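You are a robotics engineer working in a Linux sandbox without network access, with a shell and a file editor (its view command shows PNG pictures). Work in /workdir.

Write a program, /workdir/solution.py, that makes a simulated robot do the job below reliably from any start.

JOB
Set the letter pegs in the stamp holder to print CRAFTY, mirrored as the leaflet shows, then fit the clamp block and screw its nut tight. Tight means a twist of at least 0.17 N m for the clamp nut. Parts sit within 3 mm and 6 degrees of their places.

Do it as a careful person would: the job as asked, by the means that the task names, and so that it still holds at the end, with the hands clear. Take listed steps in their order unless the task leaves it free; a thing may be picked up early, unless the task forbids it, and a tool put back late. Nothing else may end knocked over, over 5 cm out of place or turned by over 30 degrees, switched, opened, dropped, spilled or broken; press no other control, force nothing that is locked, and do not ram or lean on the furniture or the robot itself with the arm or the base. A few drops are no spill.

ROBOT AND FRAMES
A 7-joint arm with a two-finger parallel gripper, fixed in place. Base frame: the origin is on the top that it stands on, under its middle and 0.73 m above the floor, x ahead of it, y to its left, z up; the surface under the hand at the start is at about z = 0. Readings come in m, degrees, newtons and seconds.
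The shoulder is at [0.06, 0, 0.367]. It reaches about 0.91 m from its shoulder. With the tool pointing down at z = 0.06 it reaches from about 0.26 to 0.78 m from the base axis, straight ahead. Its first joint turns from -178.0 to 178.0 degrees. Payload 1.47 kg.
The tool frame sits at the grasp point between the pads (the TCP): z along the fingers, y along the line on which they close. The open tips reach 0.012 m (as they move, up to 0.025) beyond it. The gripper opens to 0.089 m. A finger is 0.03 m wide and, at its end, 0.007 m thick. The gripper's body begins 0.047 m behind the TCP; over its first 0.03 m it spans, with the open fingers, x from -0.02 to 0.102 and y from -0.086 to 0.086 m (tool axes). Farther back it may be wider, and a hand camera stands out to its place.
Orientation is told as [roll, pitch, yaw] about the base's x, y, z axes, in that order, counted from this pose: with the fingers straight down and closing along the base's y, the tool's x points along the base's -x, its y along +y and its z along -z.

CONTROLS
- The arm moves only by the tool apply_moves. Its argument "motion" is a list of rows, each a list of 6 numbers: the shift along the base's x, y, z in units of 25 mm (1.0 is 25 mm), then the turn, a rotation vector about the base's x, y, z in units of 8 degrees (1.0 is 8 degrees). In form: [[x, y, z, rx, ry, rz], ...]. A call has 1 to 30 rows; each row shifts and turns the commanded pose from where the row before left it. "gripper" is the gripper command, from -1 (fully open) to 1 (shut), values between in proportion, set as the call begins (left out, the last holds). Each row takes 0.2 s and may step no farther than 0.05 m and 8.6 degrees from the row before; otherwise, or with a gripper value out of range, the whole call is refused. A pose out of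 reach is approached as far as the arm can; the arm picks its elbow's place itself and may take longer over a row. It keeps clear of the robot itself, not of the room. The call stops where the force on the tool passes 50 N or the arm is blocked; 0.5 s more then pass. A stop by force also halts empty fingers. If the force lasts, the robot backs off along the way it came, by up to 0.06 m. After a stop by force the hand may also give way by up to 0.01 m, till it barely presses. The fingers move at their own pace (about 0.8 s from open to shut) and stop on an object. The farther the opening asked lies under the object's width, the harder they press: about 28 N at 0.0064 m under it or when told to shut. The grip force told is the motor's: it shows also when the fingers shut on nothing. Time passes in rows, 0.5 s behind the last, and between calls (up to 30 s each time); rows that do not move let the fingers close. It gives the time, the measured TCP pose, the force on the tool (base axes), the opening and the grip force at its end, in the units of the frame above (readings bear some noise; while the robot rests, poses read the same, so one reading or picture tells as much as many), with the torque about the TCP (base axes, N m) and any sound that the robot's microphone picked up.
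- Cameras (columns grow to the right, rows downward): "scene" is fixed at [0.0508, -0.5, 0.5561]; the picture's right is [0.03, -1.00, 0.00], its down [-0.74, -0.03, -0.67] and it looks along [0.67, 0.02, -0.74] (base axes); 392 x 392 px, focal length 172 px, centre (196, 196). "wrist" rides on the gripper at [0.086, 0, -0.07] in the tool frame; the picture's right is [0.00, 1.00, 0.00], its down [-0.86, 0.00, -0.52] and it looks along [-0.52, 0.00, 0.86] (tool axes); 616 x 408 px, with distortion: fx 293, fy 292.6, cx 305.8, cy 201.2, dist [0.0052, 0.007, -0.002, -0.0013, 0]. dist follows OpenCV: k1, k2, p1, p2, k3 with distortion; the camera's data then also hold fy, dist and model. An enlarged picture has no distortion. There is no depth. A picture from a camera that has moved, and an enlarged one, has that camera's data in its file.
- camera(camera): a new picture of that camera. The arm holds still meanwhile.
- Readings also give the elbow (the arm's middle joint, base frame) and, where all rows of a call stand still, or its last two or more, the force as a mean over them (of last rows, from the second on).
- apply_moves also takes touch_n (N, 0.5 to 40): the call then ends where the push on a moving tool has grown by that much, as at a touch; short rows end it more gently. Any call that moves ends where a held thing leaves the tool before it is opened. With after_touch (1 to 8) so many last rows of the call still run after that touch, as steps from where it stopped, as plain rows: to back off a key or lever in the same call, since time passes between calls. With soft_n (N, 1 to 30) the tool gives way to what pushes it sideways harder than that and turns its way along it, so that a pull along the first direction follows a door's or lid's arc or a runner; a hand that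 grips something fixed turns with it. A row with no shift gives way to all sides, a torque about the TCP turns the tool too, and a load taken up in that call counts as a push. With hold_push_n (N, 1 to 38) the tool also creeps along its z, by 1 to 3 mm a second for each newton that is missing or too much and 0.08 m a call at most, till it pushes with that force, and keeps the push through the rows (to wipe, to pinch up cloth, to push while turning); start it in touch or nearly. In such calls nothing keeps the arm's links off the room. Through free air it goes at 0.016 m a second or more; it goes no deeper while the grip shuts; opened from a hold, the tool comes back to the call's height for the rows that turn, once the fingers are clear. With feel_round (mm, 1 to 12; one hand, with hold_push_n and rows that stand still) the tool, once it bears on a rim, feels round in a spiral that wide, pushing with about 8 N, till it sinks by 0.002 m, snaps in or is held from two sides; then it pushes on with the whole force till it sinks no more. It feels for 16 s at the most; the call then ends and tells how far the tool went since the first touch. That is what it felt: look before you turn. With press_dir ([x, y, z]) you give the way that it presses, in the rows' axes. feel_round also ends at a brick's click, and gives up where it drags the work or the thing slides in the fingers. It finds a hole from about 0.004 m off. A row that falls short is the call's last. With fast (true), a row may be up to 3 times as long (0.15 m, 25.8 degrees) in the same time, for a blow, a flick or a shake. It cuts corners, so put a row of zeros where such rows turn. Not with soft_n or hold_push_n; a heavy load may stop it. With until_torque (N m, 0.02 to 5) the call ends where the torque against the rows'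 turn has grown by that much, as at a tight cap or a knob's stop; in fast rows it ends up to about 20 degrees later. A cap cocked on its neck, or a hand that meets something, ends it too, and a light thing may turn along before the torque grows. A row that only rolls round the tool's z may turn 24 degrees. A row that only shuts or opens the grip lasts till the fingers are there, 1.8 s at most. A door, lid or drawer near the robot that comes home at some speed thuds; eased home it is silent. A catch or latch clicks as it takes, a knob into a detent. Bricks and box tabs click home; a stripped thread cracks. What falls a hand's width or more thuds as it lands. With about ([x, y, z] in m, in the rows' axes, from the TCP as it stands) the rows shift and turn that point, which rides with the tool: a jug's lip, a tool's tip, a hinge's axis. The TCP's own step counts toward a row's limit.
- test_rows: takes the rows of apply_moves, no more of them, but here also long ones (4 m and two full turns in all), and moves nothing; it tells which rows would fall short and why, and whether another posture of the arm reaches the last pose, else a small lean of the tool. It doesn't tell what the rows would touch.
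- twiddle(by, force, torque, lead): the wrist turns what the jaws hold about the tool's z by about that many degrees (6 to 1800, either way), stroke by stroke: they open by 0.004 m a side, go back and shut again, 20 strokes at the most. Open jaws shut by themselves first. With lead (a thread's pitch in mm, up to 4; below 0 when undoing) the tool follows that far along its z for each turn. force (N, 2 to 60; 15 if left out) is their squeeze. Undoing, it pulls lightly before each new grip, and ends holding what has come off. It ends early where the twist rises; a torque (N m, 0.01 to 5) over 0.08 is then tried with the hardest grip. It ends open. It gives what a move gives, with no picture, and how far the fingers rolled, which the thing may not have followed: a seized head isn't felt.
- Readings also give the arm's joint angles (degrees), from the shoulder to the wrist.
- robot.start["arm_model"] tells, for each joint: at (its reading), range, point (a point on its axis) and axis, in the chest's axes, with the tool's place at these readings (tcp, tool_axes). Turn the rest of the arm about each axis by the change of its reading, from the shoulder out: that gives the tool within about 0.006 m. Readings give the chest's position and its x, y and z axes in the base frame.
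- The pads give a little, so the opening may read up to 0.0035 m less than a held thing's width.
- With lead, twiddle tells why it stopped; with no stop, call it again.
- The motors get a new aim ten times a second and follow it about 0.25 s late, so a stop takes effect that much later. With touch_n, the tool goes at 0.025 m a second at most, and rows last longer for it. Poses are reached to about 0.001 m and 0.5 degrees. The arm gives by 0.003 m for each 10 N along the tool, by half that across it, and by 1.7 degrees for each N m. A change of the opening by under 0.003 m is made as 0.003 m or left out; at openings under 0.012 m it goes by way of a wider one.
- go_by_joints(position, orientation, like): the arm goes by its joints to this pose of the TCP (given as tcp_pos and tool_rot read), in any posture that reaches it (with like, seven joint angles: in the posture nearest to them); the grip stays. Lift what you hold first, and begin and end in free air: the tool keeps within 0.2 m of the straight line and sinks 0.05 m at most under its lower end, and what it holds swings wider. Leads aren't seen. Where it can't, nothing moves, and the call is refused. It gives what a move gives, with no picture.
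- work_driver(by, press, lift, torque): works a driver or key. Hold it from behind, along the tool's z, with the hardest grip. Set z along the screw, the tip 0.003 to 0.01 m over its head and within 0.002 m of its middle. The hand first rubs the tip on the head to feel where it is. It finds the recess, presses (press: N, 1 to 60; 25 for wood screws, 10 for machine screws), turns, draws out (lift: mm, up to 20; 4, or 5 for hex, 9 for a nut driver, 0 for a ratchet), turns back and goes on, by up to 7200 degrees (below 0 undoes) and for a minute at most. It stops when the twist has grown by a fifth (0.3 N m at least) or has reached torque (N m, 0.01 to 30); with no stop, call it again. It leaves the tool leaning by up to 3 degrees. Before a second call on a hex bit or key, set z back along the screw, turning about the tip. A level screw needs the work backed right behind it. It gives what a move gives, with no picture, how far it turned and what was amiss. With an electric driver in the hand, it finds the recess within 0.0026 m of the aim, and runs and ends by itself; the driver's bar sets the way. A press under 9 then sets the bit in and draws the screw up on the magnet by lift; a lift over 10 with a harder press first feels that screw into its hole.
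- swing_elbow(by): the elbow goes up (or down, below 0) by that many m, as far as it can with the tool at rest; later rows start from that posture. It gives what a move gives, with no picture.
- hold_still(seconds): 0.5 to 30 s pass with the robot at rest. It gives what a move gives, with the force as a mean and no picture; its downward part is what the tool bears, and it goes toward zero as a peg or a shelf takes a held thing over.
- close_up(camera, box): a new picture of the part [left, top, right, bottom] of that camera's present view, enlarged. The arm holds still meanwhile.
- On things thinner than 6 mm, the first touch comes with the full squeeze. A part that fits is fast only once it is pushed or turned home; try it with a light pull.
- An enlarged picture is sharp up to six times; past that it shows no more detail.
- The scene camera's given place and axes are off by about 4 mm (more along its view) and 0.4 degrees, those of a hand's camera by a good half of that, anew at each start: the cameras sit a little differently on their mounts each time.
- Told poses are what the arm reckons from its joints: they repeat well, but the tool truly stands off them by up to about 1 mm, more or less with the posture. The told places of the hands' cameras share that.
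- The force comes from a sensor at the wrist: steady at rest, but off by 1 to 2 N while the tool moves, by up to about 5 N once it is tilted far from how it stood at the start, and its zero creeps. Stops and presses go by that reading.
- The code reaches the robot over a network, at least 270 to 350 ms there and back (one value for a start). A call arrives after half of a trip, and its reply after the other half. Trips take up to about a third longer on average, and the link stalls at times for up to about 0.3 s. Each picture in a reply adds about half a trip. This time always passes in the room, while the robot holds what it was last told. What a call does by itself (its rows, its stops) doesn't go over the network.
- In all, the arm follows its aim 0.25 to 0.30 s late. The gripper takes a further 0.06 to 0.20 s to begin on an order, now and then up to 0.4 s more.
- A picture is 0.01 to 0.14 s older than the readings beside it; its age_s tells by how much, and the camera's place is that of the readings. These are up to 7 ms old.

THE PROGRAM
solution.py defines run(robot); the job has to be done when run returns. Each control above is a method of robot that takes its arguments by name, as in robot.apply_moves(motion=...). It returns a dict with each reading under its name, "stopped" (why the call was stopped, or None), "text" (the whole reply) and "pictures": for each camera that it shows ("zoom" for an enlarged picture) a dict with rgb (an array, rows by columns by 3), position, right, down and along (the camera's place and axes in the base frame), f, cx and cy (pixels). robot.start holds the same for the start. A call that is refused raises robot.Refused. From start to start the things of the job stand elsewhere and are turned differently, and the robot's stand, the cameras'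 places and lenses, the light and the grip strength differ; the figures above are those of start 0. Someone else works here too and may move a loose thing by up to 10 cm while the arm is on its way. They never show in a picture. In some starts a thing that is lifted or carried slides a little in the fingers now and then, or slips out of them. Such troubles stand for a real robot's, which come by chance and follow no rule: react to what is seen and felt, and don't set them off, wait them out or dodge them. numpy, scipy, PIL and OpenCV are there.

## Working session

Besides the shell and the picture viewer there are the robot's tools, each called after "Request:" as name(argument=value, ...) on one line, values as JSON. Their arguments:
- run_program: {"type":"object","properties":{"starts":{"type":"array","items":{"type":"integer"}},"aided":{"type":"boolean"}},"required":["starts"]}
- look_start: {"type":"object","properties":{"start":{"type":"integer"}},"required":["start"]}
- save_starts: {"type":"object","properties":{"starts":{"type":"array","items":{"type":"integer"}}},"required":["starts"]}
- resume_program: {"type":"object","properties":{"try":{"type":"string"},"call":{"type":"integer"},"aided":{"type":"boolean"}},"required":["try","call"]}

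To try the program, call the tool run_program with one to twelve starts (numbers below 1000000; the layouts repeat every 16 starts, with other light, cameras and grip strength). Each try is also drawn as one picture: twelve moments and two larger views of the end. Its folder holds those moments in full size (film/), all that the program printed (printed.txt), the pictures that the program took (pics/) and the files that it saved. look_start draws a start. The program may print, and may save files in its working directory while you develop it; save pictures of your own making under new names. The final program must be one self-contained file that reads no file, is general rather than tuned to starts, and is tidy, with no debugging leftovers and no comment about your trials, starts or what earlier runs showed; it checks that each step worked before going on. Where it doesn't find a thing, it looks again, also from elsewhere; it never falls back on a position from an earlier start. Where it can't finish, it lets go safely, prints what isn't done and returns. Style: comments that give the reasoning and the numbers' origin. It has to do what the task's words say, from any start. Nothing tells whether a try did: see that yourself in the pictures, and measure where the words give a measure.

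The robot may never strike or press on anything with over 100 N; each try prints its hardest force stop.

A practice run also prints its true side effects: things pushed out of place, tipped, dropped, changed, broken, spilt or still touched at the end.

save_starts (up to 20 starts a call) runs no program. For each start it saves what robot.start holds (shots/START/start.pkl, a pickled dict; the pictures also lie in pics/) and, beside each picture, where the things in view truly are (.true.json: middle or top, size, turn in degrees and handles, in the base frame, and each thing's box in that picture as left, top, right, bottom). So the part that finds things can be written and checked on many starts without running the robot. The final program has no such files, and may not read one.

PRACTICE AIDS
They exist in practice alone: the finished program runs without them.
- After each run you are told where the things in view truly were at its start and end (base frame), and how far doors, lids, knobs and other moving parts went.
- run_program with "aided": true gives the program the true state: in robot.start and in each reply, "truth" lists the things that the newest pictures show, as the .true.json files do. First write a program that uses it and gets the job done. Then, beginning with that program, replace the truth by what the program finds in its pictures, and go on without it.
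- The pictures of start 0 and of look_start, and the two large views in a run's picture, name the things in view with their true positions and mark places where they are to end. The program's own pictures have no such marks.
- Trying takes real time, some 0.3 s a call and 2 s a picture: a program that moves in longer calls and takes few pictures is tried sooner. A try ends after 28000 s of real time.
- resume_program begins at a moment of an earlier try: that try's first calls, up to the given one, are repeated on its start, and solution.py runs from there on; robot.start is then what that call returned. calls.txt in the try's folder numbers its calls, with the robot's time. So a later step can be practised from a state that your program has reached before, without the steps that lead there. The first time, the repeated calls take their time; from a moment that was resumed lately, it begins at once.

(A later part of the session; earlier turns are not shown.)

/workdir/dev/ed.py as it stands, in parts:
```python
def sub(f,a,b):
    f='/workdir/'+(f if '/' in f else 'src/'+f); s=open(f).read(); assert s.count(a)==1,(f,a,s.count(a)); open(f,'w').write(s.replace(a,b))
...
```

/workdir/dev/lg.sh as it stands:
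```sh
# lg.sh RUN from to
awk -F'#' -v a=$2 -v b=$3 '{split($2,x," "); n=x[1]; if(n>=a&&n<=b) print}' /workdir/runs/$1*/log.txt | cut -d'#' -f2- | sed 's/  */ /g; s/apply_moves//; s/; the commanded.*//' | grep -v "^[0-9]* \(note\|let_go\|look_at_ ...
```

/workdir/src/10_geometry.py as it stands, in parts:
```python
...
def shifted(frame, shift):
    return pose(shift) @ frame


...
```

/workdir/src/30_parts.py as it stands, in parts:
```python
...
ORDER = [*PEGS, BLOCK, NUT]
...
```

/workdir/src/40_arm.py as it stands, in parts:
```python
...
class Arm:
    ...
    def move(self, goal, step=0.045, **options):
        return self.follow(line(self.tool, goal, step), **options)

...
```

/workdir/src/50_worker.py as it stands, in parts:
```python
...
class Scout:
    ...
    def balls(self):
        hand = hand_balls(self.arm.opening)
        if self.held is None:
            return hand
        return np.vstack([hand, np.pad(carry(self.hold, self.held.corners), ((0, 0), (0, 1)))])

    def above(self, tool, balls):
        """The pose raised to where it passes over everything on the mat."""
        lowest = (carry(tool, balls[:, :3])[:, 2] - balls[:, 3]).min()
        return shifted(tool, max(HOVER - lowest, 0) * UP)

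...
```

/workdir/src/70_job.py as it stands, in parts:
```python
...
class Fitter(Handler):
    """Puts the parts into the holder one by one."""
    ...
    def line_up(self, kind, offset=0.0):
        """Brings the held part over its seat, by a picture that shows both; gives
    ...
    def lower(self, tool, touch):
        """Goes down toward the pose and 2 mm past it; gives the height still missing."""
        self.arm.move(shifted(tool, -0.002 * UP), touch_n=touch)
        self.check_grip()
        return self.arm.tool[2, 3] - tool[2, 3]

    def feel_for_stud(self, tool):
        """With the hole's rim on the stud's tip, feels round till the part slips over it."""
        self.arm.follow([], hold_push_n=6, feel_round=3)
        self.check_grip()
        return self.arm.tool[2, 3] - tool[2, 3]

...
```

```bash
cd /workdir; cat src/50_worker.py src/60_hands.py
```

```text
# ---------------------------------------------------------------- moving about and looking

HOVER = CLUTTER_TOP + 0.007     # the hand and its load travel with their lowest point here


class Scout:
    """Moves the hand between the things on the bench and keeps track of them."""

    def __init__(self, robot):
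        self.arm = Arm(robot)
        self.mount, self.gains = np.eye(4), 1.0
        self.bench = None
        self.held, self.hold, self.use = None, None, None   # what the fingers hold, how, and to what end
        self.fitted = []

    def balls(self):
        hand = hand_balls(self.arm.opening)
        if self.held is None:
            return hand
        return np.vstack([hand, np.pad(carry(self.hold, self.held.corners), ((0, 0), (0, 1)))])

    def above(self, tool, balls):
        """The pose raised to where it passes over everything on the mat."""
        lowest = (carry(tool, balls[:, :3])[:, 2] - balls[:, 3]).min()
        return shifted(tool, max(HOVER - lowest, 0) * UP)

    def room_for_links(self, elbows, wrists):
        """The links are about 0.1 m thick. With the hand nearly level, the wrist comes low."""
        share = np.linspace(0, 1, 6)[:, None, None]
        links = np.vstack([elbows + share * (wrists - elbows), elbows + share[:4] * (SHOULDER - elbows)])
        boxes = [STAND[0], STAND[2], CLUTTER, *self.bench.backdrop()]
        return np.min([box_distance(*box, links).min(0) for box in boxes], 0) - 0.05

    def reachable(self, tools):
        """Which poses the arm reaches with its links clear of everything, and
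        where its last joint then stands."""
        joints, good, elbows, wrists = self.arm.chain.solve(tools)
        return good & (self.room_for_links(elbows, wrists) > 0.01), joints[:, 6]

    def route(self, goal, onward=()):
        """A way to the goal over all that lies on the bench, and as low as may be,
        provided that the arm can go on from there through the onward poses."""
        arm, balls = self.arm, self.balls()
        good, last_joint = self.reachable([goal, *onward])
        if not good.all():
            return None

        def room(tools):
            return min(clearance(tools, balls, [CLUTTER, *self.bench.furniture()]).min(),
                       self.room_for_links(*arm.chain.solve(tools)[2:]).min())

        least = min(0.005, room([arm.tool, goal]) - 0.002)
        ends = polar(arm.tool, arm.state["joint angles"][6]), polar(goal, last_joint[0])
        for height, inner, outer in ((0, 0, 1), (0.15, 0, 1), (0.15, 0.36, 0.68), (0.22, 0.36, 0.62), (0.3, 0.38, 0.55)):
            bends = [np.r_[np.clip(end[0], inner, outer), end[1], max(end[2], height), end[3:]] for end in ends]
            legs = [arc(a, b) for a, b in zip([ends[0], *bends], [*bends, ends[1]]) if np.any(a != b)]
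            # A still row at each bend keeps the lagging arm from cutting the corner.
            path = [each for leg in legs for each in leg + leg[-1:]][:-1] or [goal]
            if room(path) > least and arm.can_follow([*path, *onward]):
                return path
        return None

    def go_to_first(self, goals, onwards=None):
        """Goes to the first goal to which there is a way; tells which that was."""
        self.arm.raise_elbow()
        for index, goal in enumerate(goals):
            path = self.route(goal, () if onwards is None else onwards[index])
            if path:
                if not self.arm.follow(path):
                    raise Trouble(f"the way was cut short ({self.arm.state['stopped']})")
                self.arm.raise_elbow()
                return index
        return None

    def go_to_view(self, tools, costs):
        """Goes to the cheapest of the poses, counting the wrist's turn as well."""
        good, last_joint = self.reachable(tools)
        good &= clearance(tools, self.balls(), self.bench.furniture()) > 0.015
        good &= clearance(tools, self.balls(), self.bench.ground()) > CLUTTER_TOP
        costs = costs + np.abs(last_joint - self.arm.state["joint angles"][6]) / 10
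        return self.go_to_first([tools[k] for k in np.argsort(costs) if good[k]][:6]) is not None

    def shoot(self, box):
        """The raw picture, with what hides parts of it."""
        return self.arm.enlarge(box), moved(self.arm.tool, finger_boxes(self.arm.opening))

    def shot_of(self, point, radius):
        return self.shoot(self.arm.box_about(point, radius))

    def develop(self, shot, blinds=()):
        data, fingers = shot
        return Picture(data, self.mount, self.gains, [*fingers, *self.bench.furniture(), *blinds])

    def shots_over(self, x, y):
        """Two enlarged halves of the view from 0.33 m over a place in the mat's frame."""
        pitches, spins = (15, 0, 30, -15, -30), np.arange(0, 360, 30)
        tools = view_poses(carry(self.bench.mat, (x, y, 0)), 0.33, heading(self.bench.mat[:3, 0]) + spins, pitches)
        # The picture is wider than high, and so is the mat.
        costs = np.add.outer(np.abs(np.subtract(pitches, 15)), 60 * np.abs(np.cos(np.radians(spins)))).ravel()
        if not self.go_to_view(tools, costs):
            return []
        height, width = self.arm.lens["rgb"].shape[:2]
        return [self.shoot([left * width, 0, (left + 0.62) * width, 0.62 * height]) for left in (0, 0.38)]

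    def note(self, shots):
        """Records the loose parts that the shots show; tells which these are."""
        bench = self.bench
        blinds = bench.holder_boxes() + [(bench.parts[kind], kind.half) for kind in self.fitted]
        if self.held:
            blinds.append((self.arm.tool @ self.hold, self.held.half + 0.002))
        loose = [kind for kind in KINDS if kind not in self.fitted and kind is not self.held]
        found = sight_parts([self.develop(shot, blinds) for shot in shots], loose, bench.mat, bench.parts)
        for kind, sighting in found.items():
            bench.parts[kind] = sighting.frame_like(bench.parts.get(kind))
        return found

    def examine(self, kind, point):
        """Finds the whole pose of a part from three sides; tells whether it is there.
        Rays that slant by 32 degrees see the faces as well as the top. Of a part
        known to lie on its side, the two ends are looked at first: they tell which way round it is."""
        bench, shots, rays = self.bench, [], []
        former = bench.parts.get(kind)
        ends = [] if former is None or abs(former[2, 2]) > 0.7 else [UP + side * former[:3, 2] for side in (-1, 1)]
        solids = bench.holder_boxes() + bench.part_boxes(kind)
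        tools = view_poses(point, 0.22, np.arange(0, 360, 30), (-30, -13, 0, 15, 32, 50))
        eyes = (tools @ CAMERA)[:, :3, 3]
        blocked = 100 * np.array([hidden(eye, point, solids) for eye in eyes])
        for count in range(3):
            apart = np.min([angle(eyes - point, ray) for ray in rays], 0) if rays else 0
            costs = (3 * angle(eyes - point, ends[count]) if count < len(ends)
                     else np.abs(angle(eyes - point, UP) - 32) - 3 * np.minimum(apart, 50))
            if self.go_to_view(tools, costs + blocked):
                shots.append(self.shot_of(point, 0.055))
                rays.append(carry(self.arm.tool, CAMERA[:3, 3]) - point)
        if len(shots) < 2:
            return False
        pictures = [self.develop(shot, solids) for shot in shots]
        sighting = sight_askew(pictures, kind, point, solids + bench.ground())
        if sighting.score < SURE:
            return False
        # What lies all but flat does lie flat, and then its height is known better than pictures tell it.
        flat = laid_flat(kind, sighting.frame, bench.mat)
        if gap(flat, sighting.frame) < 0.0025 and np.linalg.norm(turn_between(flat, sighting.frame)) < 4:
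            sighting = sight_near(pictures, kind, flat)
        bench.parts[kind] = sighting.frame_like(former)
        return True

    def make_out(self, kind, shots):
        """Examines the spots of the shots that look most like a part lying askew."""
        bench, suspects = self.bench, []
        for shot in shots:
            picture = self.develop(shot, bench.part_boxes(kind))
            for _, pixel in likely_pixels(picture, [kind], bench.mat):
                on_holder = hidden(picture.eye, picture.on_level(pixel, 0), bench.holder_boxes()[:4])
                sighting = sight_askew([picture], kind, picture.on_level(pixel, 0.05 if on_holder else 0.02))
                suspects.append((sighting.score * ramp(sighting.in_sight, 0.2, 0.8), sighting.frame[:3, 3]))
        tried = []
        for score, point in sorted(suspects, key=lambda each: -each[0]):
            if score > SURE - 0.1 and len(tried) < 2 and all(np.linalg.norm(point - other) > 0.015 for other in tried):
                tried.append(point)
                if self.examine(kind, point):
                    return True
        return False

    def find_mat(self):
        """From the fixed camera; failing that, the hand camera looks all round."""
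        arm = self.arm
        pictures = [Picture(arm.picture("scene"))]
        for _ in range(6):
            pictures.append(Picture(arm.picture("wrist")))
            mat, share = search_mat(pictures)
            if share > 0.45:
                return mat
            now = polar(arm.tool, arm.state["joint angles"][6])
            arm.follow(arc(now, np.r_[now[:3], wrap(now[3] + 80) * 0.9, now[4:]]))
        raise Trouble("the mat is nowhere to be seen")

    def survey(self):
        """Finds the mat, the holder, the leaflet and the parts."""
        self.bench = bench = Bench(self.find_mat())
        side = np.sign(within(bench.mat, self.arm.tool[:3, 3])[0]) or 1
        shots = [shot for x, y in ((0.19, -0.07), (0.19, 0.11), (-0.19, 0.11), (-0.19, -0.07))
                 for shot in self.shots_over(side * x, y)]
        pictures = [self.develop(shot) for shot in shots]
        bench.mat, _ = fit_mat(pictures, search_mat(pictures)[0])
        self.gains = white_balance(pictures, bench.mat)
        self.calibrate()
        bench.leaflet = find_leaflet([Picture(data, self.mount, 1.0, fingers) for data, fingers in shots], bench.mat)
        self.note(shots)
        for kind in ORDER:
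            if kind not in bench.parts:
                self.make_out(kind, shots)

    def calibrate(self):
        """Looks at the holder with the hand upright and turned four ways, which
        shows where the hand's axis truly lies in the camera's view."""
        bench, shots = self.bench, []
        stations = [(-0.03, 0.15, 90), (-0.03, 0.105, 180), (0.03, 0.15, 270), (0.03, 0.105, 0)]
        tools = [[bench.mat @ pose((x, 0, z), turn(UP, spin + extra) @ FINGERS_DOWN) for extra in (0, 25, -25)]
                 for x, z, spin in stations]
        for index in np.argsort(self.reachable([each[0] for each in tools])[1]):
            if self.go_to_first(tools[index]) is not None:
                shots.append(self.shot_of(carry(bench.mat, (0, 0, 0.03)), 0.075))
        holder, self.mount, share = fit_holder([self.develop(shot) for shot in shots], bench.mat)
        if len(shots) < 3 or share < 0.6:
            raise Trouble("the holder is not seen clearly")
        bench.holder = holder
        bench.mat = flat_pose(*holder[:2, 3], 0, heading(holder[:3, 0]))

    def search(self, kind, near):
        """Looks for a part about the given place, then all over the bench, and then again from other places."""
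        self.bench.parts.pop(kind, None)
        near = within(self.bench.mat, near)[:2]
        sweeps = [sorted(itertools.product(xs, ys), key=lambda place: np.linalg.norm(place - near))
                  for xs, ys in (((-0.36, -0.12, 0.12, 0.36), (-0.24, -0.06, 0.12)),
                                 ((-0.5, -0.25, 0, 0.25, 0.5), (-0.33, -0.15, 0.04)))]
        for place in [near, *sweeps[0], *sweeps[1]]:
            shots = self.shots_over(*place)
            if kind in self.note(shots) or self.make_out(kind, shots):
                return
        raise Hopeless(f"{kind.name} is nowhere to be seen")
# ---------------------------------------------------------------- taking and leaving parts

FITTING, TURNING, ROUGH = "fitting", "turning", "rough"     # what a hold is good for


class Handler(Scout):
    """Picks parts up, wherever and however they lie, and sets them down."""

    def room_for(self, tools, balls, without):
        """The room that the hand has on its way straight down to each pose. The
        tips may come 2 mm closer to what is under them: a touch stops them there."""
        boxes = self.bench.obstacles(without) + self.bench.ground()
        room = [clearance([shifted(tool, rise * UP) for tool in tools], balls, boxes)
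                for rise in (0.002, 0.015, 0.03, 0.06)]
        return np.min(room, 0)

    def best_first(self, tools, balls, without):
        """The indices of the poses that the hand can come down to, by room and ease."""
        room = self.room_for(tools, balls, without)
        good, last_joint = self.reachable(tools)
        cost = np.abs(last_joint - self.arm.state["joint angles"][6]) / 180 - 400 * np.minimum(room, 0.005)
        return [k for k in np.argsort(cost + np.arange(len(tools)) / len(tools)) if good[k] and room[k] > LEAST_ROOM]

    def grasps(self, kind):
        """Holds worth trying, each with what it is good for."""
        bench, frame = self.bench, self.bench.parts[kind]
        if frame[2, 2] > 0.9:
            holds = fitting_holds(kind)
            for k in self.best_first(frame @ np.linalg.inv(holds), grip_balls(held_width(kind, holds[0])), kind):
                if kind.is_round or self.reachable([bench.seat(kind) @ np.linalg.inv(holds[k])])[0][0]:
                    yield holds[k], FITTING
        near = [box for box in bench.obstacles(kind) if box_distance(*box, frame[:3, 3]) < 0.3]
        for use, holds in ((TURNING, relay_holds), (ROUGH, rough_holds)):
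            for hold in holds(kind, frame, bench.ground(), near):
                if self.best_first([frame @ np.linalg.inv(hold)], grip_balls(held_width(kind, hold)), kind):
                    yield hold, use

    def come_over(self, kind, doubtful):
        """Brings the open hand over the part, till a fresh picture shows it where it was expected."""
        bench = self.bench
        for _ in range(4):
            place = bench.parts[kind][:3, 3]
            if (doubtful or not bench.stands_plainly(kind)) and not self.examine(kind, place):
                self.search(kind, place)
            expected = bench.parts[kind]
            for hold, use in itertools.islice(self.grasps(kind), 40):
                tool, balls = expected @ np.linalg.inv(hold), grip_balls(held_width(kind, hold))
                if self.go_to_first([self.above(tool, balls)], [[tool]]) is not None:
                    break
            else:
                raise Trouble(f"the hand cannot get at {kind.name}")
            self.arm.open_to(held_width(kind, hold) + 2 * FINGER_ROOM)
            if kind not in self.note([self.shot_of(expected[:3, 3], 0.055)]):
                self.search(kind, expected[:3, 3])
                continue
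            frame = bench.parts[kind]
            if (gap(frame, expected) < 0.012 and np.linalg.norm(turn_between(expected, frame)) < 15
                    and self.room_for([frame @ np.linalg.inv(hold)], balls, kind)[0] > LEAST_ROOM - 0.001):
                return hold, use
        raise Trouble(f"{kind.name} is not seen in the same place twice")

    def pick(self, kind, doubtful):
        """Takes a part and lifts it."""
        arm = self.arm
        hold, use = self.come_over(kind, doubtful)
        width, frame = held_width(kind, hold), self.bench.parts[kind]
        tool = frame @ np.linalg.inv(hold)
        arm.move(self.above(tool, grip_balls(width)))
        if not arm.move(tool, touch_n=5):
            if gap(arm.tool, tool) > 0.0025:
                raise Trouble(f"the hand met something on its way down to {kind.name}")
            arm.ease_off()
        arm.open_to(0)
        self.held, self.hold = kind, hold.copy()
        self.hold[[0, 2], 3] = within(arm.tool, frame[:3, 3])[[0, 2]]
        self.use = use
        del self.bench.parts[kind]
        self.lift()
        if not grips(arm.opening, width):
            self.use = ROUGH

    def lift(self):
        """Straight up, till the hand and its load are over everything else."""
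        goal = self.above(self.arm.tool, self.balls())
        if gap(goal, self.arm.tool) > 0.001:
            free = self.arm.move(goal, touch_n=12) if self.held else self.arm.move(goal, step=0.02)
            self.check_grip()
            if not free:
                raise Trouble("something holds the hand down")

    def check_grip(self):
        """No part is thinner than the nut's 9 mm."""
        if self.held and self.arm.opening < 0.005:
            name, self.held = self.held.name, None
            raise Trouble(f"{name} is not in the fingers")

    def let_go(self):
        """Opens the fingers and draws them off; the part is taken to be where they left it."""
        self.check_grip()
        kind, self.held = self.held, None
        self.bench.parts[kind] = self.arm.tool @ self.hold
        self.arm.open_to(self.arm.opening + 2 * FINGER_ROOM)
        self.lift()

    def look_at_hold(self, radius):
        """Checks how the part sits in the fingers now: it may have slid or swivelled.
        Gives the shot, and whether it shows the part clearly."""
        self.check_grip()
        kind, tool = self.held, self.arm.tool
        frame = tool @ self.hold
        shot = self.shot_of(frame[:3, 3], radius)
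        sighting = sight_held(self.develop(shot), kind, tool, self.hold, grip_middle(kind, self.hold))
        seen, is_clear = sighting.as_fitted, sighting.score > SURE - 0.1
        # Changes under 1.5 mm and 2.5 degrees are within this picture's error.
        if is_clear and (gap(seen, frame) > 0.0015 or np.linalg.norm(turn_between(frame, seen)) > 2.5):
            # The pads centre the part more truly than the picture shows.
            centred, self.hold = self.hold[1, 3], np.linalg.inv(tool) @ seen
            self.hold[1, 3] = centred
        return shot, is_clear

    def lets_go_on(self, kind, frames):
        """Which of a part's resting poses, all on one face, let the hand turn it further."""
        good = np.zeros(len(frames), bool)
        if uprightness(kind, frames[0][2, :3]) < 0.9:
            for hold in relay_holds(kind, frames[0], self.bench.ground(), [])[:4]:
                good[self.best_first(frames @ np.linalg.inv(hold), grip_balls(held_width(kind, hold)), kind)] = True
        return good

    def bring_over_spot(self):
        """Takes the held part over a free spot; gives the pose in which it is to rest there."""
        kind = self.held
        for frames in resting_poses(kind, self.hold, self.bench.free_spots(kind, self.arm.tool[:3, 3])):
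            onward, balls = self.lets_go_on(kind, frames), grip_balls(self.arm.opening)
            height = clearance(frames[:1] @ np.linalg.inv(self.hold), balls, self.bench.ground())[0]
            frames[:, 2, 3] += np.clip(LEAST_HEIGHT - height, 0, NUT_GAP + 0.001)
            tools = frames @ np.linalg.inv(self.hold)
            order = sorted(self.best_first(tools, balls, kind), key=lambda k: not onward[k])[:8]
            index = self.go_to_first([self.above(tools[k], self.balls()) for k in order], tools[order, None])
            if index is not None:
                return frames[order[index]]
        return None

    def set_down(self):
        """Stands the held part on a free spot of the mat, as near to upright as the hold allows."""
        arm, bench, kind = self.arm, self.bench, self.held
        for _ in range(0 if self.use == ROUGH else 3):
            frame = self.bring_over_spot()
            if frame is None:
                break
            self.note([self.look_at_hold(0.07)[0]])
            tool = frame @ np.linalg.inv(self.hold)
            if self.room_for([tool], np.vstack([self.balls(), grip_balls(arm.opening)]), kind)[0] > 0:
                arm.move(self.above(tool, self.balls()))
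                arm.move(shifted(tool, -0.002 * UP), touch_n=4)
                self.check_grip()
                if gap(arm.tool, tool) < 0.005:
                    arm.ease_off()
                    self.let_go()
                    bench.parts[kind] = laid_flat(kind, bench.parts[kind], bench.mat)
                    return
                self.lift()
        self.put_aside()

    def put_aside(self):
        """Lowers a part of unknown hold onto a free spot till it touches, and lets it settle there."""
        arm, kind = self.arm, self.held
        for spot in self.bench.free_spots(kind, arm.tool[:3, 3]):
            tools = np.array([pose(spot + (tip_reach(arm.opening) + 0.002) * UP, turn(UP, spin) @ FINGERS_DOWN)
                              for spin in range(0, 360, 20)])
            order = self.best_first(tools, grip_balls(arm.opening), kind)[:3]
            # The longest part may hang 50 mm under the tips.
            index = self.go_to_first([shifted(tools[k], (HOVER + 0.045) * UP) for k in order], tools[order, None])
            if index is not None:
                arm.move(tools[order[index]], touch_n=3)
                arm.ease_off()
                self.let_go()
                del self.bench.parts[kind]
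                return
        raise Trouble(f"there is no place to set {kind.name} down")
```

```bash
cd /workdir; cat src/70_job.py; cat dev/build.py
```

```text
# ---------------------------------------------------------------- the job

NUT_PITCH = 1.0         # mm a turn, as on any M6 stud
# N m, one for each run of two turns; the nut needs about six turns. 0.25 is half as
# much again as is asked for, and the lower ones are for a grip that slips before that.
NUT_TORQUES = (0.25,) * 6 + (0.22, 0.22, 0.2, 0.2)
# The stud stands 11 mm above the block; a nut that is 3 mm lower than that has slipped over its tip.
ON_STUD = 0.008


class Fitter(Handler):
    """Puts the parts into the holder one by one."""

    def __init__(self, robot):
        super().__init__(robot)
        self.doubtful = False       # something went wrong, and seated parts may have been jolted

    def line_up(self, kind, offset=0.0):
        """Brings the held part over its seat, by a picture that shows both; gives
        the tool's pose with the part seated, but for the offset along the channel."""
        arm, bench = self.arm, self.bench

        def seated(spin):
            return bench.seat(kind) @ flat_pose(offset, 0, 0, spin) @ np.linalg.inv(self.hold)

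        spins = np.arange(0, 360, 10 if kind.is_round else 360)
        # The nut may be turned any way; the wrist is kept mid-range for the strokes that follow.
        good, last_joint = self.reachable([seated(spin) for spin in spins])
        spins = spins[np.argsort(np.abs(last_joint) + 1000 * ~good)][:6]
        index = self.go_to_first([self.above(seated(spin), self.balls()) for spin in spins],
                                 [[seated(spin)] for spin in spins])
        if index is None:
            raise Trouble(f"the arm cannot bring {kind.name} to the holder")
        shot, is_clear = self.look_at_hold(0.06)
        if not is_clear:
            raise Trouble(f"{kind.name} is not seen clearly in the fingers")
        blinds = [(arm.tool @ self.hold, kind.half + 0.001), *bench.part_boxes()]
        bench.holder = follow_holder(self.develop(shot, blinds), bench.holder)
        tool = seated(spins[index])
        if not fits_still(kind, within(self.hold, tip_reach(arm.opening) * UP), angle(tool[:3, 2], -UP)):
            raise Trouble(f"{kind.name} has slid too far in the fingers")
        arm.move(self.above(tool, self.balls()))
        return tool

    def lower(self, tool, touch):
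        """Goes down toward the pose and 2 mm past it; gives the height still missing."""
        self.arm.move(shifted(tool, -0.002 * UP), touch_n=touch)
        self.check_grip()
        return self.arm.tool[2, 3] - tool[2, 3]

    def feel_for_stud(self, tool):
        """With the hole's rim on the stud's tip, feels round till the part slips over it."""
        self.arm.follow([], hold_push_n=6, feel_round=3)
        self.check_grip()
        return self.arm.tool[2, 3] - tool[2, 3]

    def fit_peg(self, kind):
        """Down 5 mm beside its place, then along the channel till it meets its neighbour."""
        # The rails' friction takes a few newtons, so a touch counts from 9 N on.
        # A peg that lands on a rail is left 10 mm too high.
        if self.lower(self.line_up(kind, 0.005), touch=9) > 0.005:
            raise Trouble(f"{kind.name} does not go down between the rails")
        self.arm.ease_off()
        for _ in range(3):
            # Rubbing on a rail can pass for the touch, so it counts only near the seat.
            missing = within(self.bench.seat(kind), (self.arm.tool @ self.hold)[:3, 3])[0]
            if missing > 0.0008:
                self.arm.shift(-(missing + 0.004) * self.bench.holder[:3, 0], step=0.001, touch_n=4)
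        self.let_go()

    def fit_block(self, kind):
        tool = self.line_up(kind)
        if self.lower(tool, touch=9) > 0.003 and self.feel_for_stud(tool) > 0.003:
            raise Trouble(f"{kind.name} does not go down over the stud")
        self.arm.ease_off()
        self.let_go()

    def fit_nut(self, kind):
        arm = self.arm
        tool = self.line_up(kind)
        hanging = arm.force[2]
        if self.lower(tool, touch=4) > ON_STUD and self.feel_for_stud(tool) > ON_STUD:
            # A light pull settles it: a nut that has caught the thread brings
            # the holder's 2 N along, and must not be lifted any farther.
            arm.ease_off()
            arm.shift(0.003 * UP, step=0.001)
            if arm.force[2] > hanging - 1:
                raise Trouble(f"{kind.name} does not go onto the stud")
            arm.shift(-0.003 * UP, step=0.001)
        self.bench.parts[kind], self.held = arm.tool @ self.hold, None
        self.tighten()

    def round_nut(self, axes):
        """The tool's pose over the nut, at the height that the nut has when it is down."""
        height = (self.bench.seat(NUT) @ np.linalg.inv(fitting_holds(NUT)[0]))[2, 3]
        return pose((*self.bench.parts[NUT][:2, 3], height), swing(axes[:, 2], -UP) @ axes)

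    def tighten(self):
        """Runs the nut down, till the torque has been met twice. The pads are long
        enough to hold it all the way from one height, to which they go back for each run."""
        arm, width, times_met = self.arm, 2 * NUT.half[0], 0
        for torque in NUT_TORQUES:
            arm.open_to(width + 2 * FINGER_ROOM)
            arm.move(self.round_nut(arm.tool[:3, :3]), touch_n=5)
            arm.open_to(0)
            if not grips(arm.opening, width):
                del self.bench.parts[NUT]
                raise Trouble(f"{NUT.name} is not between the fingers")
            times_met += "rose to the torque" in str(arm.twiddle(by=720, lead=NUT_PITCH, torque=torque)["stopped"])
            if times_met == 2:
                self.bench.parts[NUT] = self.bench.seat(NUT)
                arm.open_to(width + 2 * FINGER_ROOM)
                return self.lift()
        raise Trouble(f"{NUT.name} does not come tight")

    def tighten_again(self):
        """A nut that sits on the thread can't be lifted off; the fingers go back round it."""
        tools = np.array([self.round_nut(turn(UP, spin) @ FINGERS_DOWN) for spin in range(0, 360, 15)])
        good, last_joint = self.reachable(tools)
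        tools = tools[np.argsort(np.abs(last_joint) + 1000 * ~good)[:6]]
        if self.go_to_first([self.above(tool, self.balls()) for tool in tools], tools[:, None]) is None:
            raise Trouble(f"the fingers cannot get round {NUT.name}")
        self.tighten()

    def is_seated(self, kind, shot):
        """Whether the shot shows the part in its place. Of the 3 mm and 6 degrees
        that the job allows, 0.7 mm and 2 degrees are kept for the picture's error.
        Behind the block a peg can't stray by more than its 2 mm of play, so there
        the picture gets the benefit of the doubt. The stud hides the dark holes,
        so the block and the nut score lower here than elsewhere."""
        bench = self.bench
        seat = bench.seat(kind)
        sighting = sight_seated(self.develop(shot, bench.part_boxes(kind) + bench.holder_boxes()), kind, seat)
        if sighting.score < SURE - 0.12:
            return False
        bench.parts[kind] = frame = sighting.frame_like(seat)
        allowed = 0.0037 if kind in PEGS and BLOCK in self.fitted else 0.0023
        return gap(frame, seat) < allowed and np.linalg.norm(turn_between(seat, frame)) < 4

    def review(self):
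        """Looks at the whole row from above, and if in doubt from a second side.
        From the first part that is out of place on, the parts count as loose again."""
        bench, seated = self.bench, set()
        middle, spins = carry(bench.holder, (0, 0, 0.05)), np.arange(0, 360, 30)
        for pitches in ((15, 5, 25), (-5, -15, 35)):
            tools = view_poses(middle, 0.2, heading(bench.holder[:3, 0]) + spins, pitches)
            costs = np.add.outer((0, 10, 20), 60 * np.abs(np.cos(np.radians(spins)))).ravel()
            if len(seated) < len(self.fitted) and self.go_to_view(tools, costs):
                shot = self.shot_of(middle, 0.065)
                bench.holder = follow_holder(self.develop(shot, bench.part_boxes()), bench.holder)
                seated |= {kind for kind in self.fitted if kind not in seated and self.is_seated(kind, shot)}
        self.fitted = list(itertools.takewhile(seated.__contains__, self.fitted))

    def confirm(self, kind):
        """Checks the part just fitted, and the whole row before the block and after the nut."""
        bench = self.bench
        self.fitted.append(kind)
        seat = bench.seat(kind)
        is_seated = kind is not NUT and self.is_seated(kind, self.shot_of(seat[:3, 3], 0.05))
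        if is_seated and kind in PEGS:
            # A peg that seems to lie beyond its seat has pushed the holder along within its cleats.
            bench.holder = bench.holder @ pose((0.7 * min(within(seat, bench.parts[kind][:3, 3])[0], 0), 0, 0))
        if not is_seated or kind is PEGS[-1]:
            self.review()
        if kind not in self.fitted:
            raise Trouble(f"{ORDER[len(self.fitted)].name} is not in its place")

    def next_step(self):
        """Does what is due: finds what is lost, clears the holder of what is out
        of place, or brings the next part."""
        bench = self.bench
        for kind in ORDER:
            if kind not in bench.parts:
                self.search(kind, self.arm.tool[:3, 3])
        doubtful, self.doubtful = self.doubtful, False
        if doubtful and self.fitted and not self.strays():
            self.review()
        due, strays = ORDER[len(self.fitted)], self.strays()
        # The stray on top, or else the one nearest to the open end, is in nobody's way.
        kind = max(strays or [due], key=lambda each: within(bench.holder, bench.parts[each][:3, 3]) @ (1, 0, 10))
        x, y, z = within(bench.seat(NUT), bench.parts[NUT][:3, 3])
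        if np.hypot(x, y) < 0.003 and z < ON_STUD + 0.002 and bench.parts[NUT][2, 2] > 0.95:
            if due is not NUT:
                raise Hopeless(f"{due.name} is out of place, with the nut already on")
            self.tighten_again()
            return self.confirm(NUT)
        self.pick(kind, doubtful)
        if strays or self.use != FITTING:
            self.doubtful = bool(strays)
            return self.set_down()
        {BLOCK: self.fit_block, NUT: self.fit_nut}.get(kind, self.fit_peg)(kind)
        self.confirm(kind)

    def strays(self):
        return [kind for kind in ORDER if kind not in self.fitted and self.bench.is_on_holder(kind)]

    def recover(self):
        """Leaves the hand empty and clear of everything."""
        self.arm.follow([])     # fingers that have lost their part need a moment to shut
        for remedy in (self.check_grip, self.lift, self.set_down, self.let_go):
            try:
                if self.held:
                    remedy()
            except Trouble as trouble:
                print(f"While freeing the hand: {trouble}.")
        # No part is wider than the nut's 25 mm across the way that it is held in the holder.
        self.arm.open_to(max(self.arm.opening, 0.025 + FINGER_ROOM))
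        self.lift()

    def work(self):
        """Eight parts take eight steps if all goes well; the rest are for turning parts and for mishaps."""
        setbacks, is_surveyed = 0, False
        for _ in range(60):
            try:
                if not is_surveyed:
                    self.survey()
                    is_surveyed = True
                self.next_step()
            except (Trouble, self.arm.robot.Refused) as trouble:
                print(f"Setback: {trouble}.")
                setbacks, self.doubtful = setbacks + 1, True
                self.recover()
            if len(self.fitted) == len(ORDER):
                return
            # The job takes 10 to 15 minutes; one that takes four times as long is going round in circles.
            if setbacks == (20 if is_surveyed else 3) or self.arm.state["t"] > 3000:
                break
        raise Hopeless("too much has gone wrong")


def run(robot):
    fitter = Fitter(robot)
    try:
        fitter.work()
        print("The stamp is set and its nut is tight.")
    except (Hopeless, robot.Refused) as reason:
        fitter.recover()
        missing = [kind.name for kind in ORDER if kind not in fitter.fitted]
        print(f"Stopped: {reason}. Not done: {', '.join(missing)}.")
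import glob,sys
s='\n\n'.join(open(f).read() for f in sorted(glob.glob('/workdir/src/*.py')))
for extra in sys.argv[1:]: s+='\n\n'+open(f'/workdir/dev/{extra}.py').read()
open('/workdir/solution.py','w').write(s); compile(s,'solution.py','exec'); print(len(s.splitlines()),'lines')
```

```bash
cd /workdir; cat dev/spy.py | head -80; sh dev/lg.sh 025_start7 140 185
```

```text
# ---- dev only: logs what the program does, and compares with the truth when aided
import pickle, time, traceback
np.set_printoptions(precision=1, suppress=True, linewidth=200)
_NAMES = dict(zip(KINDS, ['red letter peg','white letter peg','orange letter peg','blue letter peg','yellow letter peg','green letter peg','clamp block','clamp nut','pink letter peg','purple letter peg']))
_S = dict(t=0, truth={}, depth=0, log=None, n=0, shots=[], state=[])
def _log(*a):
    _S['log'].write(f"{_S['t']:6.1f} #{_S['n']:<3d} " + ' ' * _S['depth'] + ' '.join(str(x) for x in a) + '\n'); _S['log'].flush()
class _Robot:
    def __init__(s, robot): s._r = robot; s.start = robot.start; s.Refused = robot.Refused
    def __getattr__(s, name):
        def call(**kw):
            _S['n'] += 1
            r = getattr(s._r, name)(**kw)
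            _S['t'] = r.get('t', _S['t'])
            if 'truth' in r and r.get('pictures'): _S['truth'] = {t['name']: t for t in r['truth']} if isinstance(r['truth'], list) else r['truth']
            odd = {k: v for k, v in r.items() if k not in ('t','tcp_pos','tool_rot','force','ft_torque','gripper_width','finger_force','joint angles','elbow','chest position','chest axes','stopped','text','pictures','truth','mean force') and 'joints allow' not in k and 'stops so' not in k}
            if name == 'close_up': _S['shots'].append(dict(r['pictures']['zoom'], n=_S['n'], truth=_S['truth']))
            if name not in ('test_rows','camera') and name != 'close_up' and name != 'swing_elbow' and (r['stopped'] or odd or name != 'apply_moves' or len(kw) > 1) and not ('gripper' in kw and kw['gripper'] < 1):
                _log('.', name, {k: (round(v, 3) if isinstance(v, float) else v) for k, v in kw.items() if k != 'motion'}, 'z%.4f w%.4f' % (r['tcp_pos'][2], r['gripper_width']), 'F', r.get('mean force', r['force']), 'q7 %.0f' % r['joint angles'][6], str(r['stopped'] or '').replace('the force on the tool changed by as much as was asked','touch')[:50], str({k: v for k, v in odd.items() if 'stopped' not in k} or '')[:200])
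            return r
        return call
def _err(kind, frame):
    T = _S['truth'].get(_NAMES[kind])
    if not T: return ''
    c = carry(frame, (0, 0, 0.001 if 'peg' in kind.name else -0.0015 * (kind is NUT)))
    return f"err {(c - T['centre']) * 1e3} dyaw {wrap(heading(frame[:3,0]) - T['yaw']):.1f} tilt {angle(frame[:3,2], UP):.0f}/{T.get('tilt')}"
def _wrap(cls, name, after=None):
    inner = getattr(cls, name)
    def outer(self, *a, **k):
        _log(name, *[x.name for x in a if isinstance(x, Kind)]); _S['depth'] += 1
        try:
            r = inner(self, *a, **k)
            if after: after(self, r, *a)
            return r
        except Trouble as t: _log('!!', t); raise
        finally: _S['depth'] -= 1
    setattr(cls, name, outer)
def _after_note(self, found, *a):
    for k, s in found.items():
        if len(a[0]) > 2 or np.linalg.norm(s.pictures[0].pixels(s.frame[:3,3]) - np.array(s.pictures[0].rgb.shape[1::-1]) / 2) < 120 or s.score < .75:
            _log(f'= {k.name} {s.score:.2f} at', within(self.bench.mat, s.frame[:3,3]) * 1e3, _err(k, self.bench.parts[k]))
def _after_cal(self, r):
    T = _S['truth'].get('stamp holder'); h = self.bench.holder
    _log('= mount', self.mount[:3,3] * 1e3, 'holder z %.1f' % (h[2,3] * 1e3), *(((h[:2,3] - T['centre'][:2]) * 1e3, 'dyaw %.2f' % wrap(heading(h[:3,0]) - T['yaw'])) if T else ()))
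def _after_hold(self, r, *a):
    _log('= hold', self.hold[:3,3] * 1e3, 'swivel %.1f' % np.degrees(np.arcsin(self.hold[0,2])), _err(self.held, self.arm.tool @ self.hold))
def _after_seated(self, r, kind, shot):
    T = _S['truth'].get(_NAMES[kind]); H = _S['truth'].get('stamp holder')
    _log('=', r, within(self.bench.seat(kind), self.bench.parts[kind][:3,3]) * 1e3, _err(kind, self.bench.parts[kind]))
def _after_over(self, r, kind, *a):
    _log('=', r[1], 'w %.0f' % (held_width(kind, r[0]) * 1e3), 'hold', r[0][:3,3] * 1e3, 'pitch %.0f' % angle((self.bench.parts[kind] @ np.linalg.inv(r[0]))[:3,2], -UP))
_AFTER = dict(note=_after_note, calibrate=_after_cal, look_at_hold=_after_hold, is_seated=_after_seated, come_over=_after_over)
for _cls in (Scout, Handler, Fitter):
    for _name, _f in list(vars(_cls).items()):
        if callable(_f) and _name not in ('__init__','balls','above','reachable','route','go_to_first','go_to_view','shoot','develop','shot_of','work','lower','room_for','best_first','grasps','check_grip','lift','shots_over','room_for_links','strays','round_nut','lets_go_on','confirm','next_step') and not _name.startswith('_') and not getattr(_f, 'quiet', 0):
            _wrap(_cls, _name, _AFTER.get(_name))
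_sight_held, _sight_seated = sight_held, sight_seated
def sight_held(*a):
    T = _S['truth'].get(_NAMES[a[1]])
    s = _sight_held(*a); _log('~ held %.2f' % s.score, np.round(s.terms * 100), 'was', a[3][:3,3] * 1e3, 'true', T and within(a[2], T['centre']) * 1e3); _S['state'].append(('held', _S['n'], a[1].name, a[0].camera, a[0].blinds, a[2:], s.frame)); return s
def sight_seated(*a):
    s = _sight_seated(*a); _log('~ seated %.2f' % s.score, np.round(s.terms * 100)); _S['state'].append(('seated', _S['n'], a[1].name, a[0].camera, a[0].blinds, a[2:], s.frame)); return s
_sight_askew = sight_askew
def sight_askew(*a):
    s = _sight_askew(*a); _log('~ askew x%d %s %.2f' % (len(a[0]), a[1].name, s.score), np.round(s.terms * 100), 'at', within(_S['me'].bench.mat, s.frame[:3,3]) * 1e3, _err(a[1], s.frame))
    if len(a[0]) > 1: pickle.dump((a[0], a[1].name, a[2:], s.frame, _S['truth'].get(_NAMES[a[1]])), open('askew%d.pkl' % _S['n'], 'wb')) if 0 else _S['state'].append(('askew', _S['n'], a[1].name, [p.camera for p in a[0]], [p.blinds for p in a[0]], a[2:], s.frame))
    return s
_init = Scout.__init__
def _keep(self, robot): _S['me'] = self; _init(self, robot)
Scout.__init__ = _keep
_run = run
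def run(robot):
    _S['log'] = open('log.txt', 'w'); t0 = time.process_time()
    try: _run(_Robot(robot))
    except Exception: _log(traceback.format_exc()); print(traceback.format_exc()[-700:])
    me = _S['me']
    print('t %.0f cpu %.0f calls %d' % (_S['t'], time.process_time() - t0, _S['n']))
    pickle.dump(dict(shots=[{k: v for k, v in s.items() if k != 'rgb'} for s in _S['shots']], state=_S['state'], mount=me.mount, gains=me.gains, holder=me.bench and me.bench.holder, leaflet=me.bench and me.bench.leaflet), open('spy.pkl', 'wb'))
141 ~ held 0.83 [ 78. 83. 0. 50. 100.] was [ 0.6 0. 23. ] true [ 2.7 0.7 22. ]
141 = hold [ 2.7 0. 22.3] swivel 69.1 err [-0.7 -0.4 0.9] dyaw -0.4 tilt 1/0
141 = peg C 0.94 at [153. 65.9 23. ] err [-0.8 0.9 0. ] dyaw -0.8 tilt 0/0
143 .  {'touch_n': 4} z0.0307 w0.0200 F [0.0, -0.4, 1.3] q7 -143 stopped in row 3: touch
146 pick peg F
150 = peg F 1.01 at [239.9 70.2 23. ] err [ 0.1 -0. 0. ] dyaw 0.3 tilt 0/0
150 = fitting w 20 hold [-9.5 -0. 25. ] pitch 0
152 .  {'touch_n': 5} z0.0485 w0.0340 F [0.44, 0.06, 0.23] q7 -102 
153 .  {'gripper': 1.0} z0.0486 w0.0200 F [0.41, 0.08, 0.39] q7 -102 
154 .  {'touch_n': 12} z0.1152 w0.0200 F [0.38, -0.19, 0.09] q7 -101 
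154 fit_peg peg F
157 ~ held 0.92 [ 89. 93. 1. 50. 100.] was [-9.7 -0. 25.6] true [-9.2 -1.2 24.1]
157 = hold [-9.7 -0. 25.6] swivel 0.0 err [-0.5 -1.2 -0.5] dyaw 0.2 tilt 0/0
159 .  {'touch_n': 9} z0.0800 w0.0200 F [0.6, -0.6, 0.1] q7 46 stopped in row 2: touch
159 !! peg F does not go down between the rails
159 recover
161 .  {'touch_n': 12} z0.1155 w0.0200 F [0.57, 0.0, 0.09] q7 59 
161 set_down
161 bring_over_spot
165 ~ held 0.82 [ 80. 80. 4. 50. 100.] was [-9.7 -0. 25.6] true [-10.1 -0.8 24.7]
165 = hold [-9.7 -0. 25.6] swivel 0.0 err [ 0.1 -0.8 0. ] dyaw -0.6 tilt 0/0
167 .  {'touch_n': 4} z0.0487 w0.0200 F [-0.55, -0.27, 4.21] q7 44 stopped in row 4: touch
171 review
174 ~ seated 0.99 [100. 98. 0. 50. 69.]
174 = True [0.2 0.5 0. ] err [ 0.1 -0.8 -0.1] dyaw -0.1 tilt 0/0
174 ~ seated 0.95 [ 93. 100. 9. 50. 99.]
174 = True [-0.1 0.6 0. ] err [ 0.7 -0.8 -0.1] dyaw -0.1 tilt 0/0
174 pick peg F
174 examine peg F
184 ~ askew x3 peg F 0.91 [ 89. 88. 0. 150. 100.] at [219.9 10.5 23.7] err [-1. 0.3 0.7] dyaw 0.0 tilt 1/0
```

```bash
cd /workdir; cat > /tmp/e.py <<'EOF'
exec(open('/workdir/dev/ed.py').read())
sub('70_job.py','''    def feel_for_stud(self, tool):
        """With the hole's rim on the stud's tip, feels round till the part slips over it."""''','''    def feel_in(self, tool):
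        """With the part on a rail or on the stud's tip, feels round till it slips
        past; gives the height still missing."""''')
sub('70_job.py','''        # The rails' friction takes a few newtons, so a touch counts from 9 N on.
        # A peg that lands on a rail is left 10 mm too high.
        if self.lower(self.line_up(kind, 0.005), touch=9) > 0.005:
            raise''','''        tool = self.line_up(kind, 0.005)
        # The rails' friction takes a few newtons, so a touch counts from 9 N on.
        # A peg that lands on a rail is left up to 12 mm too high.
        too_high = self.lower(tool, touch=9)
        if too_high > 0.015 or (too_high > 0.005 and self.feel_in(tool) > 0.005):
            raise''')
EOF
cat dev/ed.py; python /tmp/e.py; sed -i 's/feel_for_stud/feel_in/g' src/70_job.py dev/rep.py; cat dev/res.sh; sed -n 150,162p runs/025_start7/calls.txt | cut -c1-200
```

```text
def sub(f,a,b):
    f='/workdir/'+(f if '/' in f else 'src/'+f); s=open(f).read(); assert s.count(a)==1,(f,a,s.count(a)); open(f,'w').write(s.replace(a,b))
def between(f,a,b,new):
    f='/workdir/'+(f if '/' in f else 'src/'+f); s=open(f).read(); assert s.count(a)==1,(a,s.count(a)); i=s.index(a); j=s.index(b,i) if b else len(s); open(f,'w').write(s[:i]+new+s[j:])
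# res.sh N: build for resume_program with N parts fitted
cd /workdir; python dev/build.py spy x_resume; sed -i "s/int('NNN')/$1/" solution.py
150 277.2 s close_up
151 279.3 s apply_moves
152 282.5 s apply_moves
153 283.9 s apply_moves
154 287.9 s apply_moves
155 288.3 s test_rows
156 293.0 s apply_moves
157 293.4 s close_up
158 295.0 s apply_moves
159 297.7 s apply_moves
160 298.9 s apply_moves
161 301.6 s apply_moves
162 302.0 s test_rows
```

```bash
cd /workdir; cat dev/x_resume.py; sed -n 1,400p runs/025_start7/log.txt | grep -n "#30[0-9] \|#31[0-9] \|#32[0-2] " | cut -c1-220
```

```text
# dev: for resume_program, the first N parts count as fitted
_N = int('NNN')
_cal = Scout.calibrate
def _cal2(self):
    _cal(self); self.fitted = ORDER[:_N]
    for k in self.fitted: self.bench.parts[k] = self.bench.seat(k)
Scout.calibrate = _cal2
_run2 = run
def run(robot):
    robot.start.setdefault('pictures', {})['wrist'] = robot.camera(camera='wrist')['pictures']['wrist']
    robot.start.update({k: v for k, v in robot.apply_moves(motion=[[0] * 6], gripper=0).items() if k != 'pictures'})
    _run2(robot)
294: 550.0 #300    ~ held 0.82 [ 77. 100.  54.  50. 100.] was [ 5.   0.  28.2] true [ 5.8  0.9 29.5]
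295: 550.0 #300    = hold [ 4.8  0.  30.6] swivel 1.9 err [ 1.  -0.9 -1.1] dyaw -0.1 tilt 2/4
296: 553.8 #302  . apply_moves {'touch_n': 9} z0.0974 w0.0200 F [0.6, -0.1, 0.0] q7 -126 stopped in row 1: touch; the commanded pose now li 
297: 553.8 #302  feel_for_stud
298: 565.5 #303   . apply_moves {'hold_push_n': 6, 'feel_round': 3} z0.0665 w0.0200 F [1.24, -1.48, 4.51] q7 -126 stopped in row 2: it sank and bears again, or is h {'the tool went since the first touch': [0.0024, -0.000
299: 567.0 #304  let_go
300: 570.0 #307 is_seated clamp block
301: 570.0 #307  ~ seated 0.78 [100.  78.   0.   0.  81.]
302: 570.0 #307  = True [2.  0.1 0. ] err [ 0.2 -0.8 -0.1] dyaw -0.1 tilt 0/0
303: 570.0 #307 pick clamp nut
304: 570.0 #307  come_over clamp nut
305: 570.0 #307   examine clamp nut
306: 584.4 #316    ~ askew x3 clamp nut 0.92 [ 89.  94.   4. 150. 100.] at [ -1.8 135.8  11.9] err [-0.4 -0.6  0.7] dyaw -19.4 tilt 38/38
307: 593.1 #321   note
308: 593.1 #321    = clamp nut 0.98 at [ -1.7 135.8  11.9] err [-0.2 -0.6  0.7] dyaw 38.1 tilt 38/38
309: 593.1 #321   = turning w 25 hold [10.   0.  19.9] pitch 0
```

```bash
cd /workdir; cat > dev/x_off.py <<'EOF'
# dev: spoil the line-up to test the feeling
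_lu = Fitter.line_up
_OFF = dict(zip(ORDER, [(0,1.5),(0,-2.0),(0,2.5),(0,-3.0),(0,1.8),(0,-1.5),(1.5,-1.8),(-1.8,1.5)]))
def _lu2(self, kind, offset=0.0):
    tool = _lu(self, kind, offset); d = _OFF.pop(kind, (0, 0))
    tool = shifted(tool, self.bench.holder[:3, :2] @ d / 1000)
    self.arm.move(self.above(tool, self.balls())); return tool
Fitter.line_up = _lu2
EOF
python dev/build.py spy x_off
```

```text
1985 lines
```

Request:
run_program(starts=[26], aided=true)

```text
start 26: the program ran to its end; ended at 554 s after 220 calls; force stops 0; side effects: none; picture: runs/026_start26/film.png
truly, at the start (base frame, m): red letter peg middle [0.382, -0.244, 0.024], turned 116.0 degrees; white letter peg middle [0.441, -0.325, 0.024], turned 63.0 degrees; orange letter peg middle [0.372, -0.503, 0.024], turned 93.0 degrees; blue letter peg middle [0.263, -0.168, 0.024], turned -172.0 degrees; yellow letter peg middle [0.293, -0.674, 0.018], turned 47.0 degrees; green letter peg middle [0.276, -0.3, 0.024], turned 70.0 degrees; clamp block middle [0.306, -0.143, 0.016], turned -84.0 degrees; clamp nut middle [0.295, -0.589, 0.012], turned 178.0 degrees; pink letter peg middle [0.26, -0.445, 0.024], turned -90.0 degrees; stamp holder middle [0.33, -0.305, 0.033], turned -90.0 degrees; stamp project board middle [0.33, -0.305, 0.007], turned -90.0 degrees; purple letter peg middle [0.4, -0.075, 0.024], turned 0.0 degrees; stamp leaflet middle [0.618, -0.232, 0.133], turned -89.0 degrees
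truly, at the end (base frame, m): red letter peg middle [0.329, -0.237, 0.046], turned -90.0 degrees; white letter peg middle [0.329, -0.252, 0.046], turned -90.0 degrees; orange letter peg middle [0.329, -0.268, 0.046], turned -90.0 degrees; blue letter peg middle [0.329, -0.284, 0.046], turned -90.0 degrees; yellow letter peg middle [0.329, -0.3, 0.046], turned -90.0 degrees; green letter peg middle [0.329, -0.316, 0.046], turned -90.0 degrees; clamp block middle [0.329, -0.352, 0.038], turned -90.0 degrees; clamp nut middle [0.33, -0.365, 0.054], turned -60.0 degrees; stamp holder middle [0.33, -0.305, 0.033], turned -90.0 degrees; stamp project board middle [0.33, -0.305, 0.007], turned -90.0 degrees; pink letter peg middle [0.26, -0.445, 0.024], turned -90.0 degrees; stamp leaflet middle [0.618, -0.232, 0.133], turned -89.0 degrees; purple letter peg middle [0.4, -0.075, 0.024], turned 0.0 degrees; sample on an easel middle [0.61, -0.677, 0.119], turned -102.0 degrees
The stamp is set and its nut is tight.
t 553 cpu 14 calls 220
```

```bash
cd /workdir; python dev/rep.py 26; grep -n "touch_n': 9\|feel_round\|= True\|= False" runs/026_start26/log.txt | cut -c1-260 | head -30
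```

```text
026_start26 553.2 s: 
29:  70.9 #44   . apply_moves {'touch_n': 9} z0.0700 w0.0199 F [-0.8, 0.3, 0.6] q7 -130 stopped in row 3: touch; the commanded pose now li 
34:  78.1 #49   = True [-1.   1.2  0. ] err [-0.4 -0.6  0.3] dyaw -0.2 tilt 1/0
48: 105.0 #63   . apply_moves {'touch_n': 9} z0.0708 w0.0199 F [-1.28, 1.22, 4.72] q7 29 stopped in row 4: touch; the commanded pose now li 
53: 112.6 #68   = True [-0. -1.  0.] err [-0.1 -0.8  0.3] dyaw -0.3 tilt 0/0
67: 139.6 #82   . apply_moves {'touch_n': 9} z0.0823 w0.0199 F [-0.1, 0.5, 0.2] q7 -130 stopped in row 2: touch; the commanded pose now li 
69: 145.1 #83    . apply_moves {'hold_push_n': 6, 'feel_round': 3} z0.0704 w0.0199 F [-0.72, 1.18, 4.52] q7 -130 stopped in row 2: it sank and bears again, or is h {'the tool went since the first touch': [-0.0026, -0.0013, -0.0119]}
74: 153.1 #88   = True [-0.3  0.3  0. ] err [-0.8 -0.1  0.3] dyaw -0.2 tilt 1/0
88: 179.3 #102  . apply_moves {'touch_n': 9} z0.0696 w0.0199 F [2.48, 0.47, 1.82] q7 -132  
93: 187.5 #107  = True [ 0.  -0.9  0. ] err [-0.7  0.1  0.3] dyaw -0.2 tilt 1/0
107: 215.7 #121  . apply_moves {'touch_n': 9} z0.0697 w0.0199 F [-2.73, 1.33, 6.06] q7 20 stopped in row 4: touch; the commanded pose now li 
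112: 223.4 #126  = True [0.2 1.9 0. ] err [-0.3 -1.1  0.3] dyaw -0.2 tilt 0/0
126: 251.0 #140  . apply_moves {'touch_n': 9} z0.0698 w0.0199 F [-1.12, 1.88, 5.11] q7 -144  
131: 258.6 #145  = True [-0.5 -1.6  0. ] err [-0.7 -0.4  0.3] dyaw -0.1 tilt 2/0
135: 262.9 #148   = True [0.  0.5 0. ] err [-0.6 -0.7  0.3] dyaw -0.2 tilt 0/0
138: 262.9 #148   = True [-0.4  0.4  0. ] err [-0.7 -0.3  0.3] dyaw -0.2 tilt 0/0
141: 262.9 #148   = True [-0.7  0.1  0. ] err [-1.  -0.   0.3] dyaw -0.2 tilt 0/0
144: 262.9 #148   = True [-1.1  0.3  0. ] err [-0.9  0.4  0.3] dyaw -0.2 tilt 1/0
147: 262.9 #148   = True [-1.1  0.2  0. ] err [-1.1 -0.6  0.3] dyaw -0.2 tilt 1/0
150: 262.9 #148   = True [-1.2 -0.3  0. ] err [-0.7 -0.5  0.3] dyaw -0.2 tilt 0/0
164: 287.5 #162  . apply_moves {'touch_n': 9} z0.0964 w0.0199 F [0.0, 0.1, 0.1] q7 -146 stopped in row 2: touch; the commanded pose now li 
166: 295.7 #163   . apply_moves {'hold_push_n': 6, 'feel_round': 3} z0.0655 w0.0199 F [-0.54, 0.5, 3.76] q7 -146 stopped in row 2: it sank and bears again, or is h {'the tool went since the first touch': [0.0027, 0.0021, -0.0312]}
170: 300.2 #167  = True [0.2 1.1 0. ] err [-0.3  0.2  0.3] dyaw -0.2 tilt 0/0
188: 349.3 #194   . apply_moves {'hold_push_n': 6, 'feel_round': 3} z0.0826 w0.0250 F [-0.25, 0.53, 4.99] q7 4 stopped in row 2: it sank and bears again, or is h {'the tool went since the first touch': [-0.0036, -0.0006, -0.0053]}
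208: 553.2 #220   = True [ 0.4 -0.4  0. ] err [-0.2 -0.9  0.3] dyaw -0.0 tilt 0/0
211: 553.2 #220   = True [ 0.1 -0.4  0. ] err [-0.2 -1.5  0.3] dyaw -0.0 tilt 0/0
214: 553.2 #220   = True [-0.7 -0.4  0. ] err [-0.3 -0.8  0.3] dyaw -0.0 tilt 1/0
217: 553.2 #220   = True [-0.4 -0.3  0. ] err [-0.1 -1.   0.3] dyaw -0.0 tilt 0/0
220: 553.2 #220   = True [-0.7 -0.4  0. ] err [-0.3 -0.7  0.3] dyaw -0.0 tilt 0/0
223: 553.2 #220   = True [-1.  -0.4  0. ] err [-0.2 -0.5  0.3] dyaw -0.0 tilt 0/0
226: 553.2 #220   = True [-0.2 -0.5  0. ] err [-0.3 -0.2  0.3] dyaw -0.0 tilt 1/0
```

```bash
cd /workdir; python dev/build.py spy; cp -r src backup/src_$(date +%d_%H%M)
```

```text
1975 lines
```

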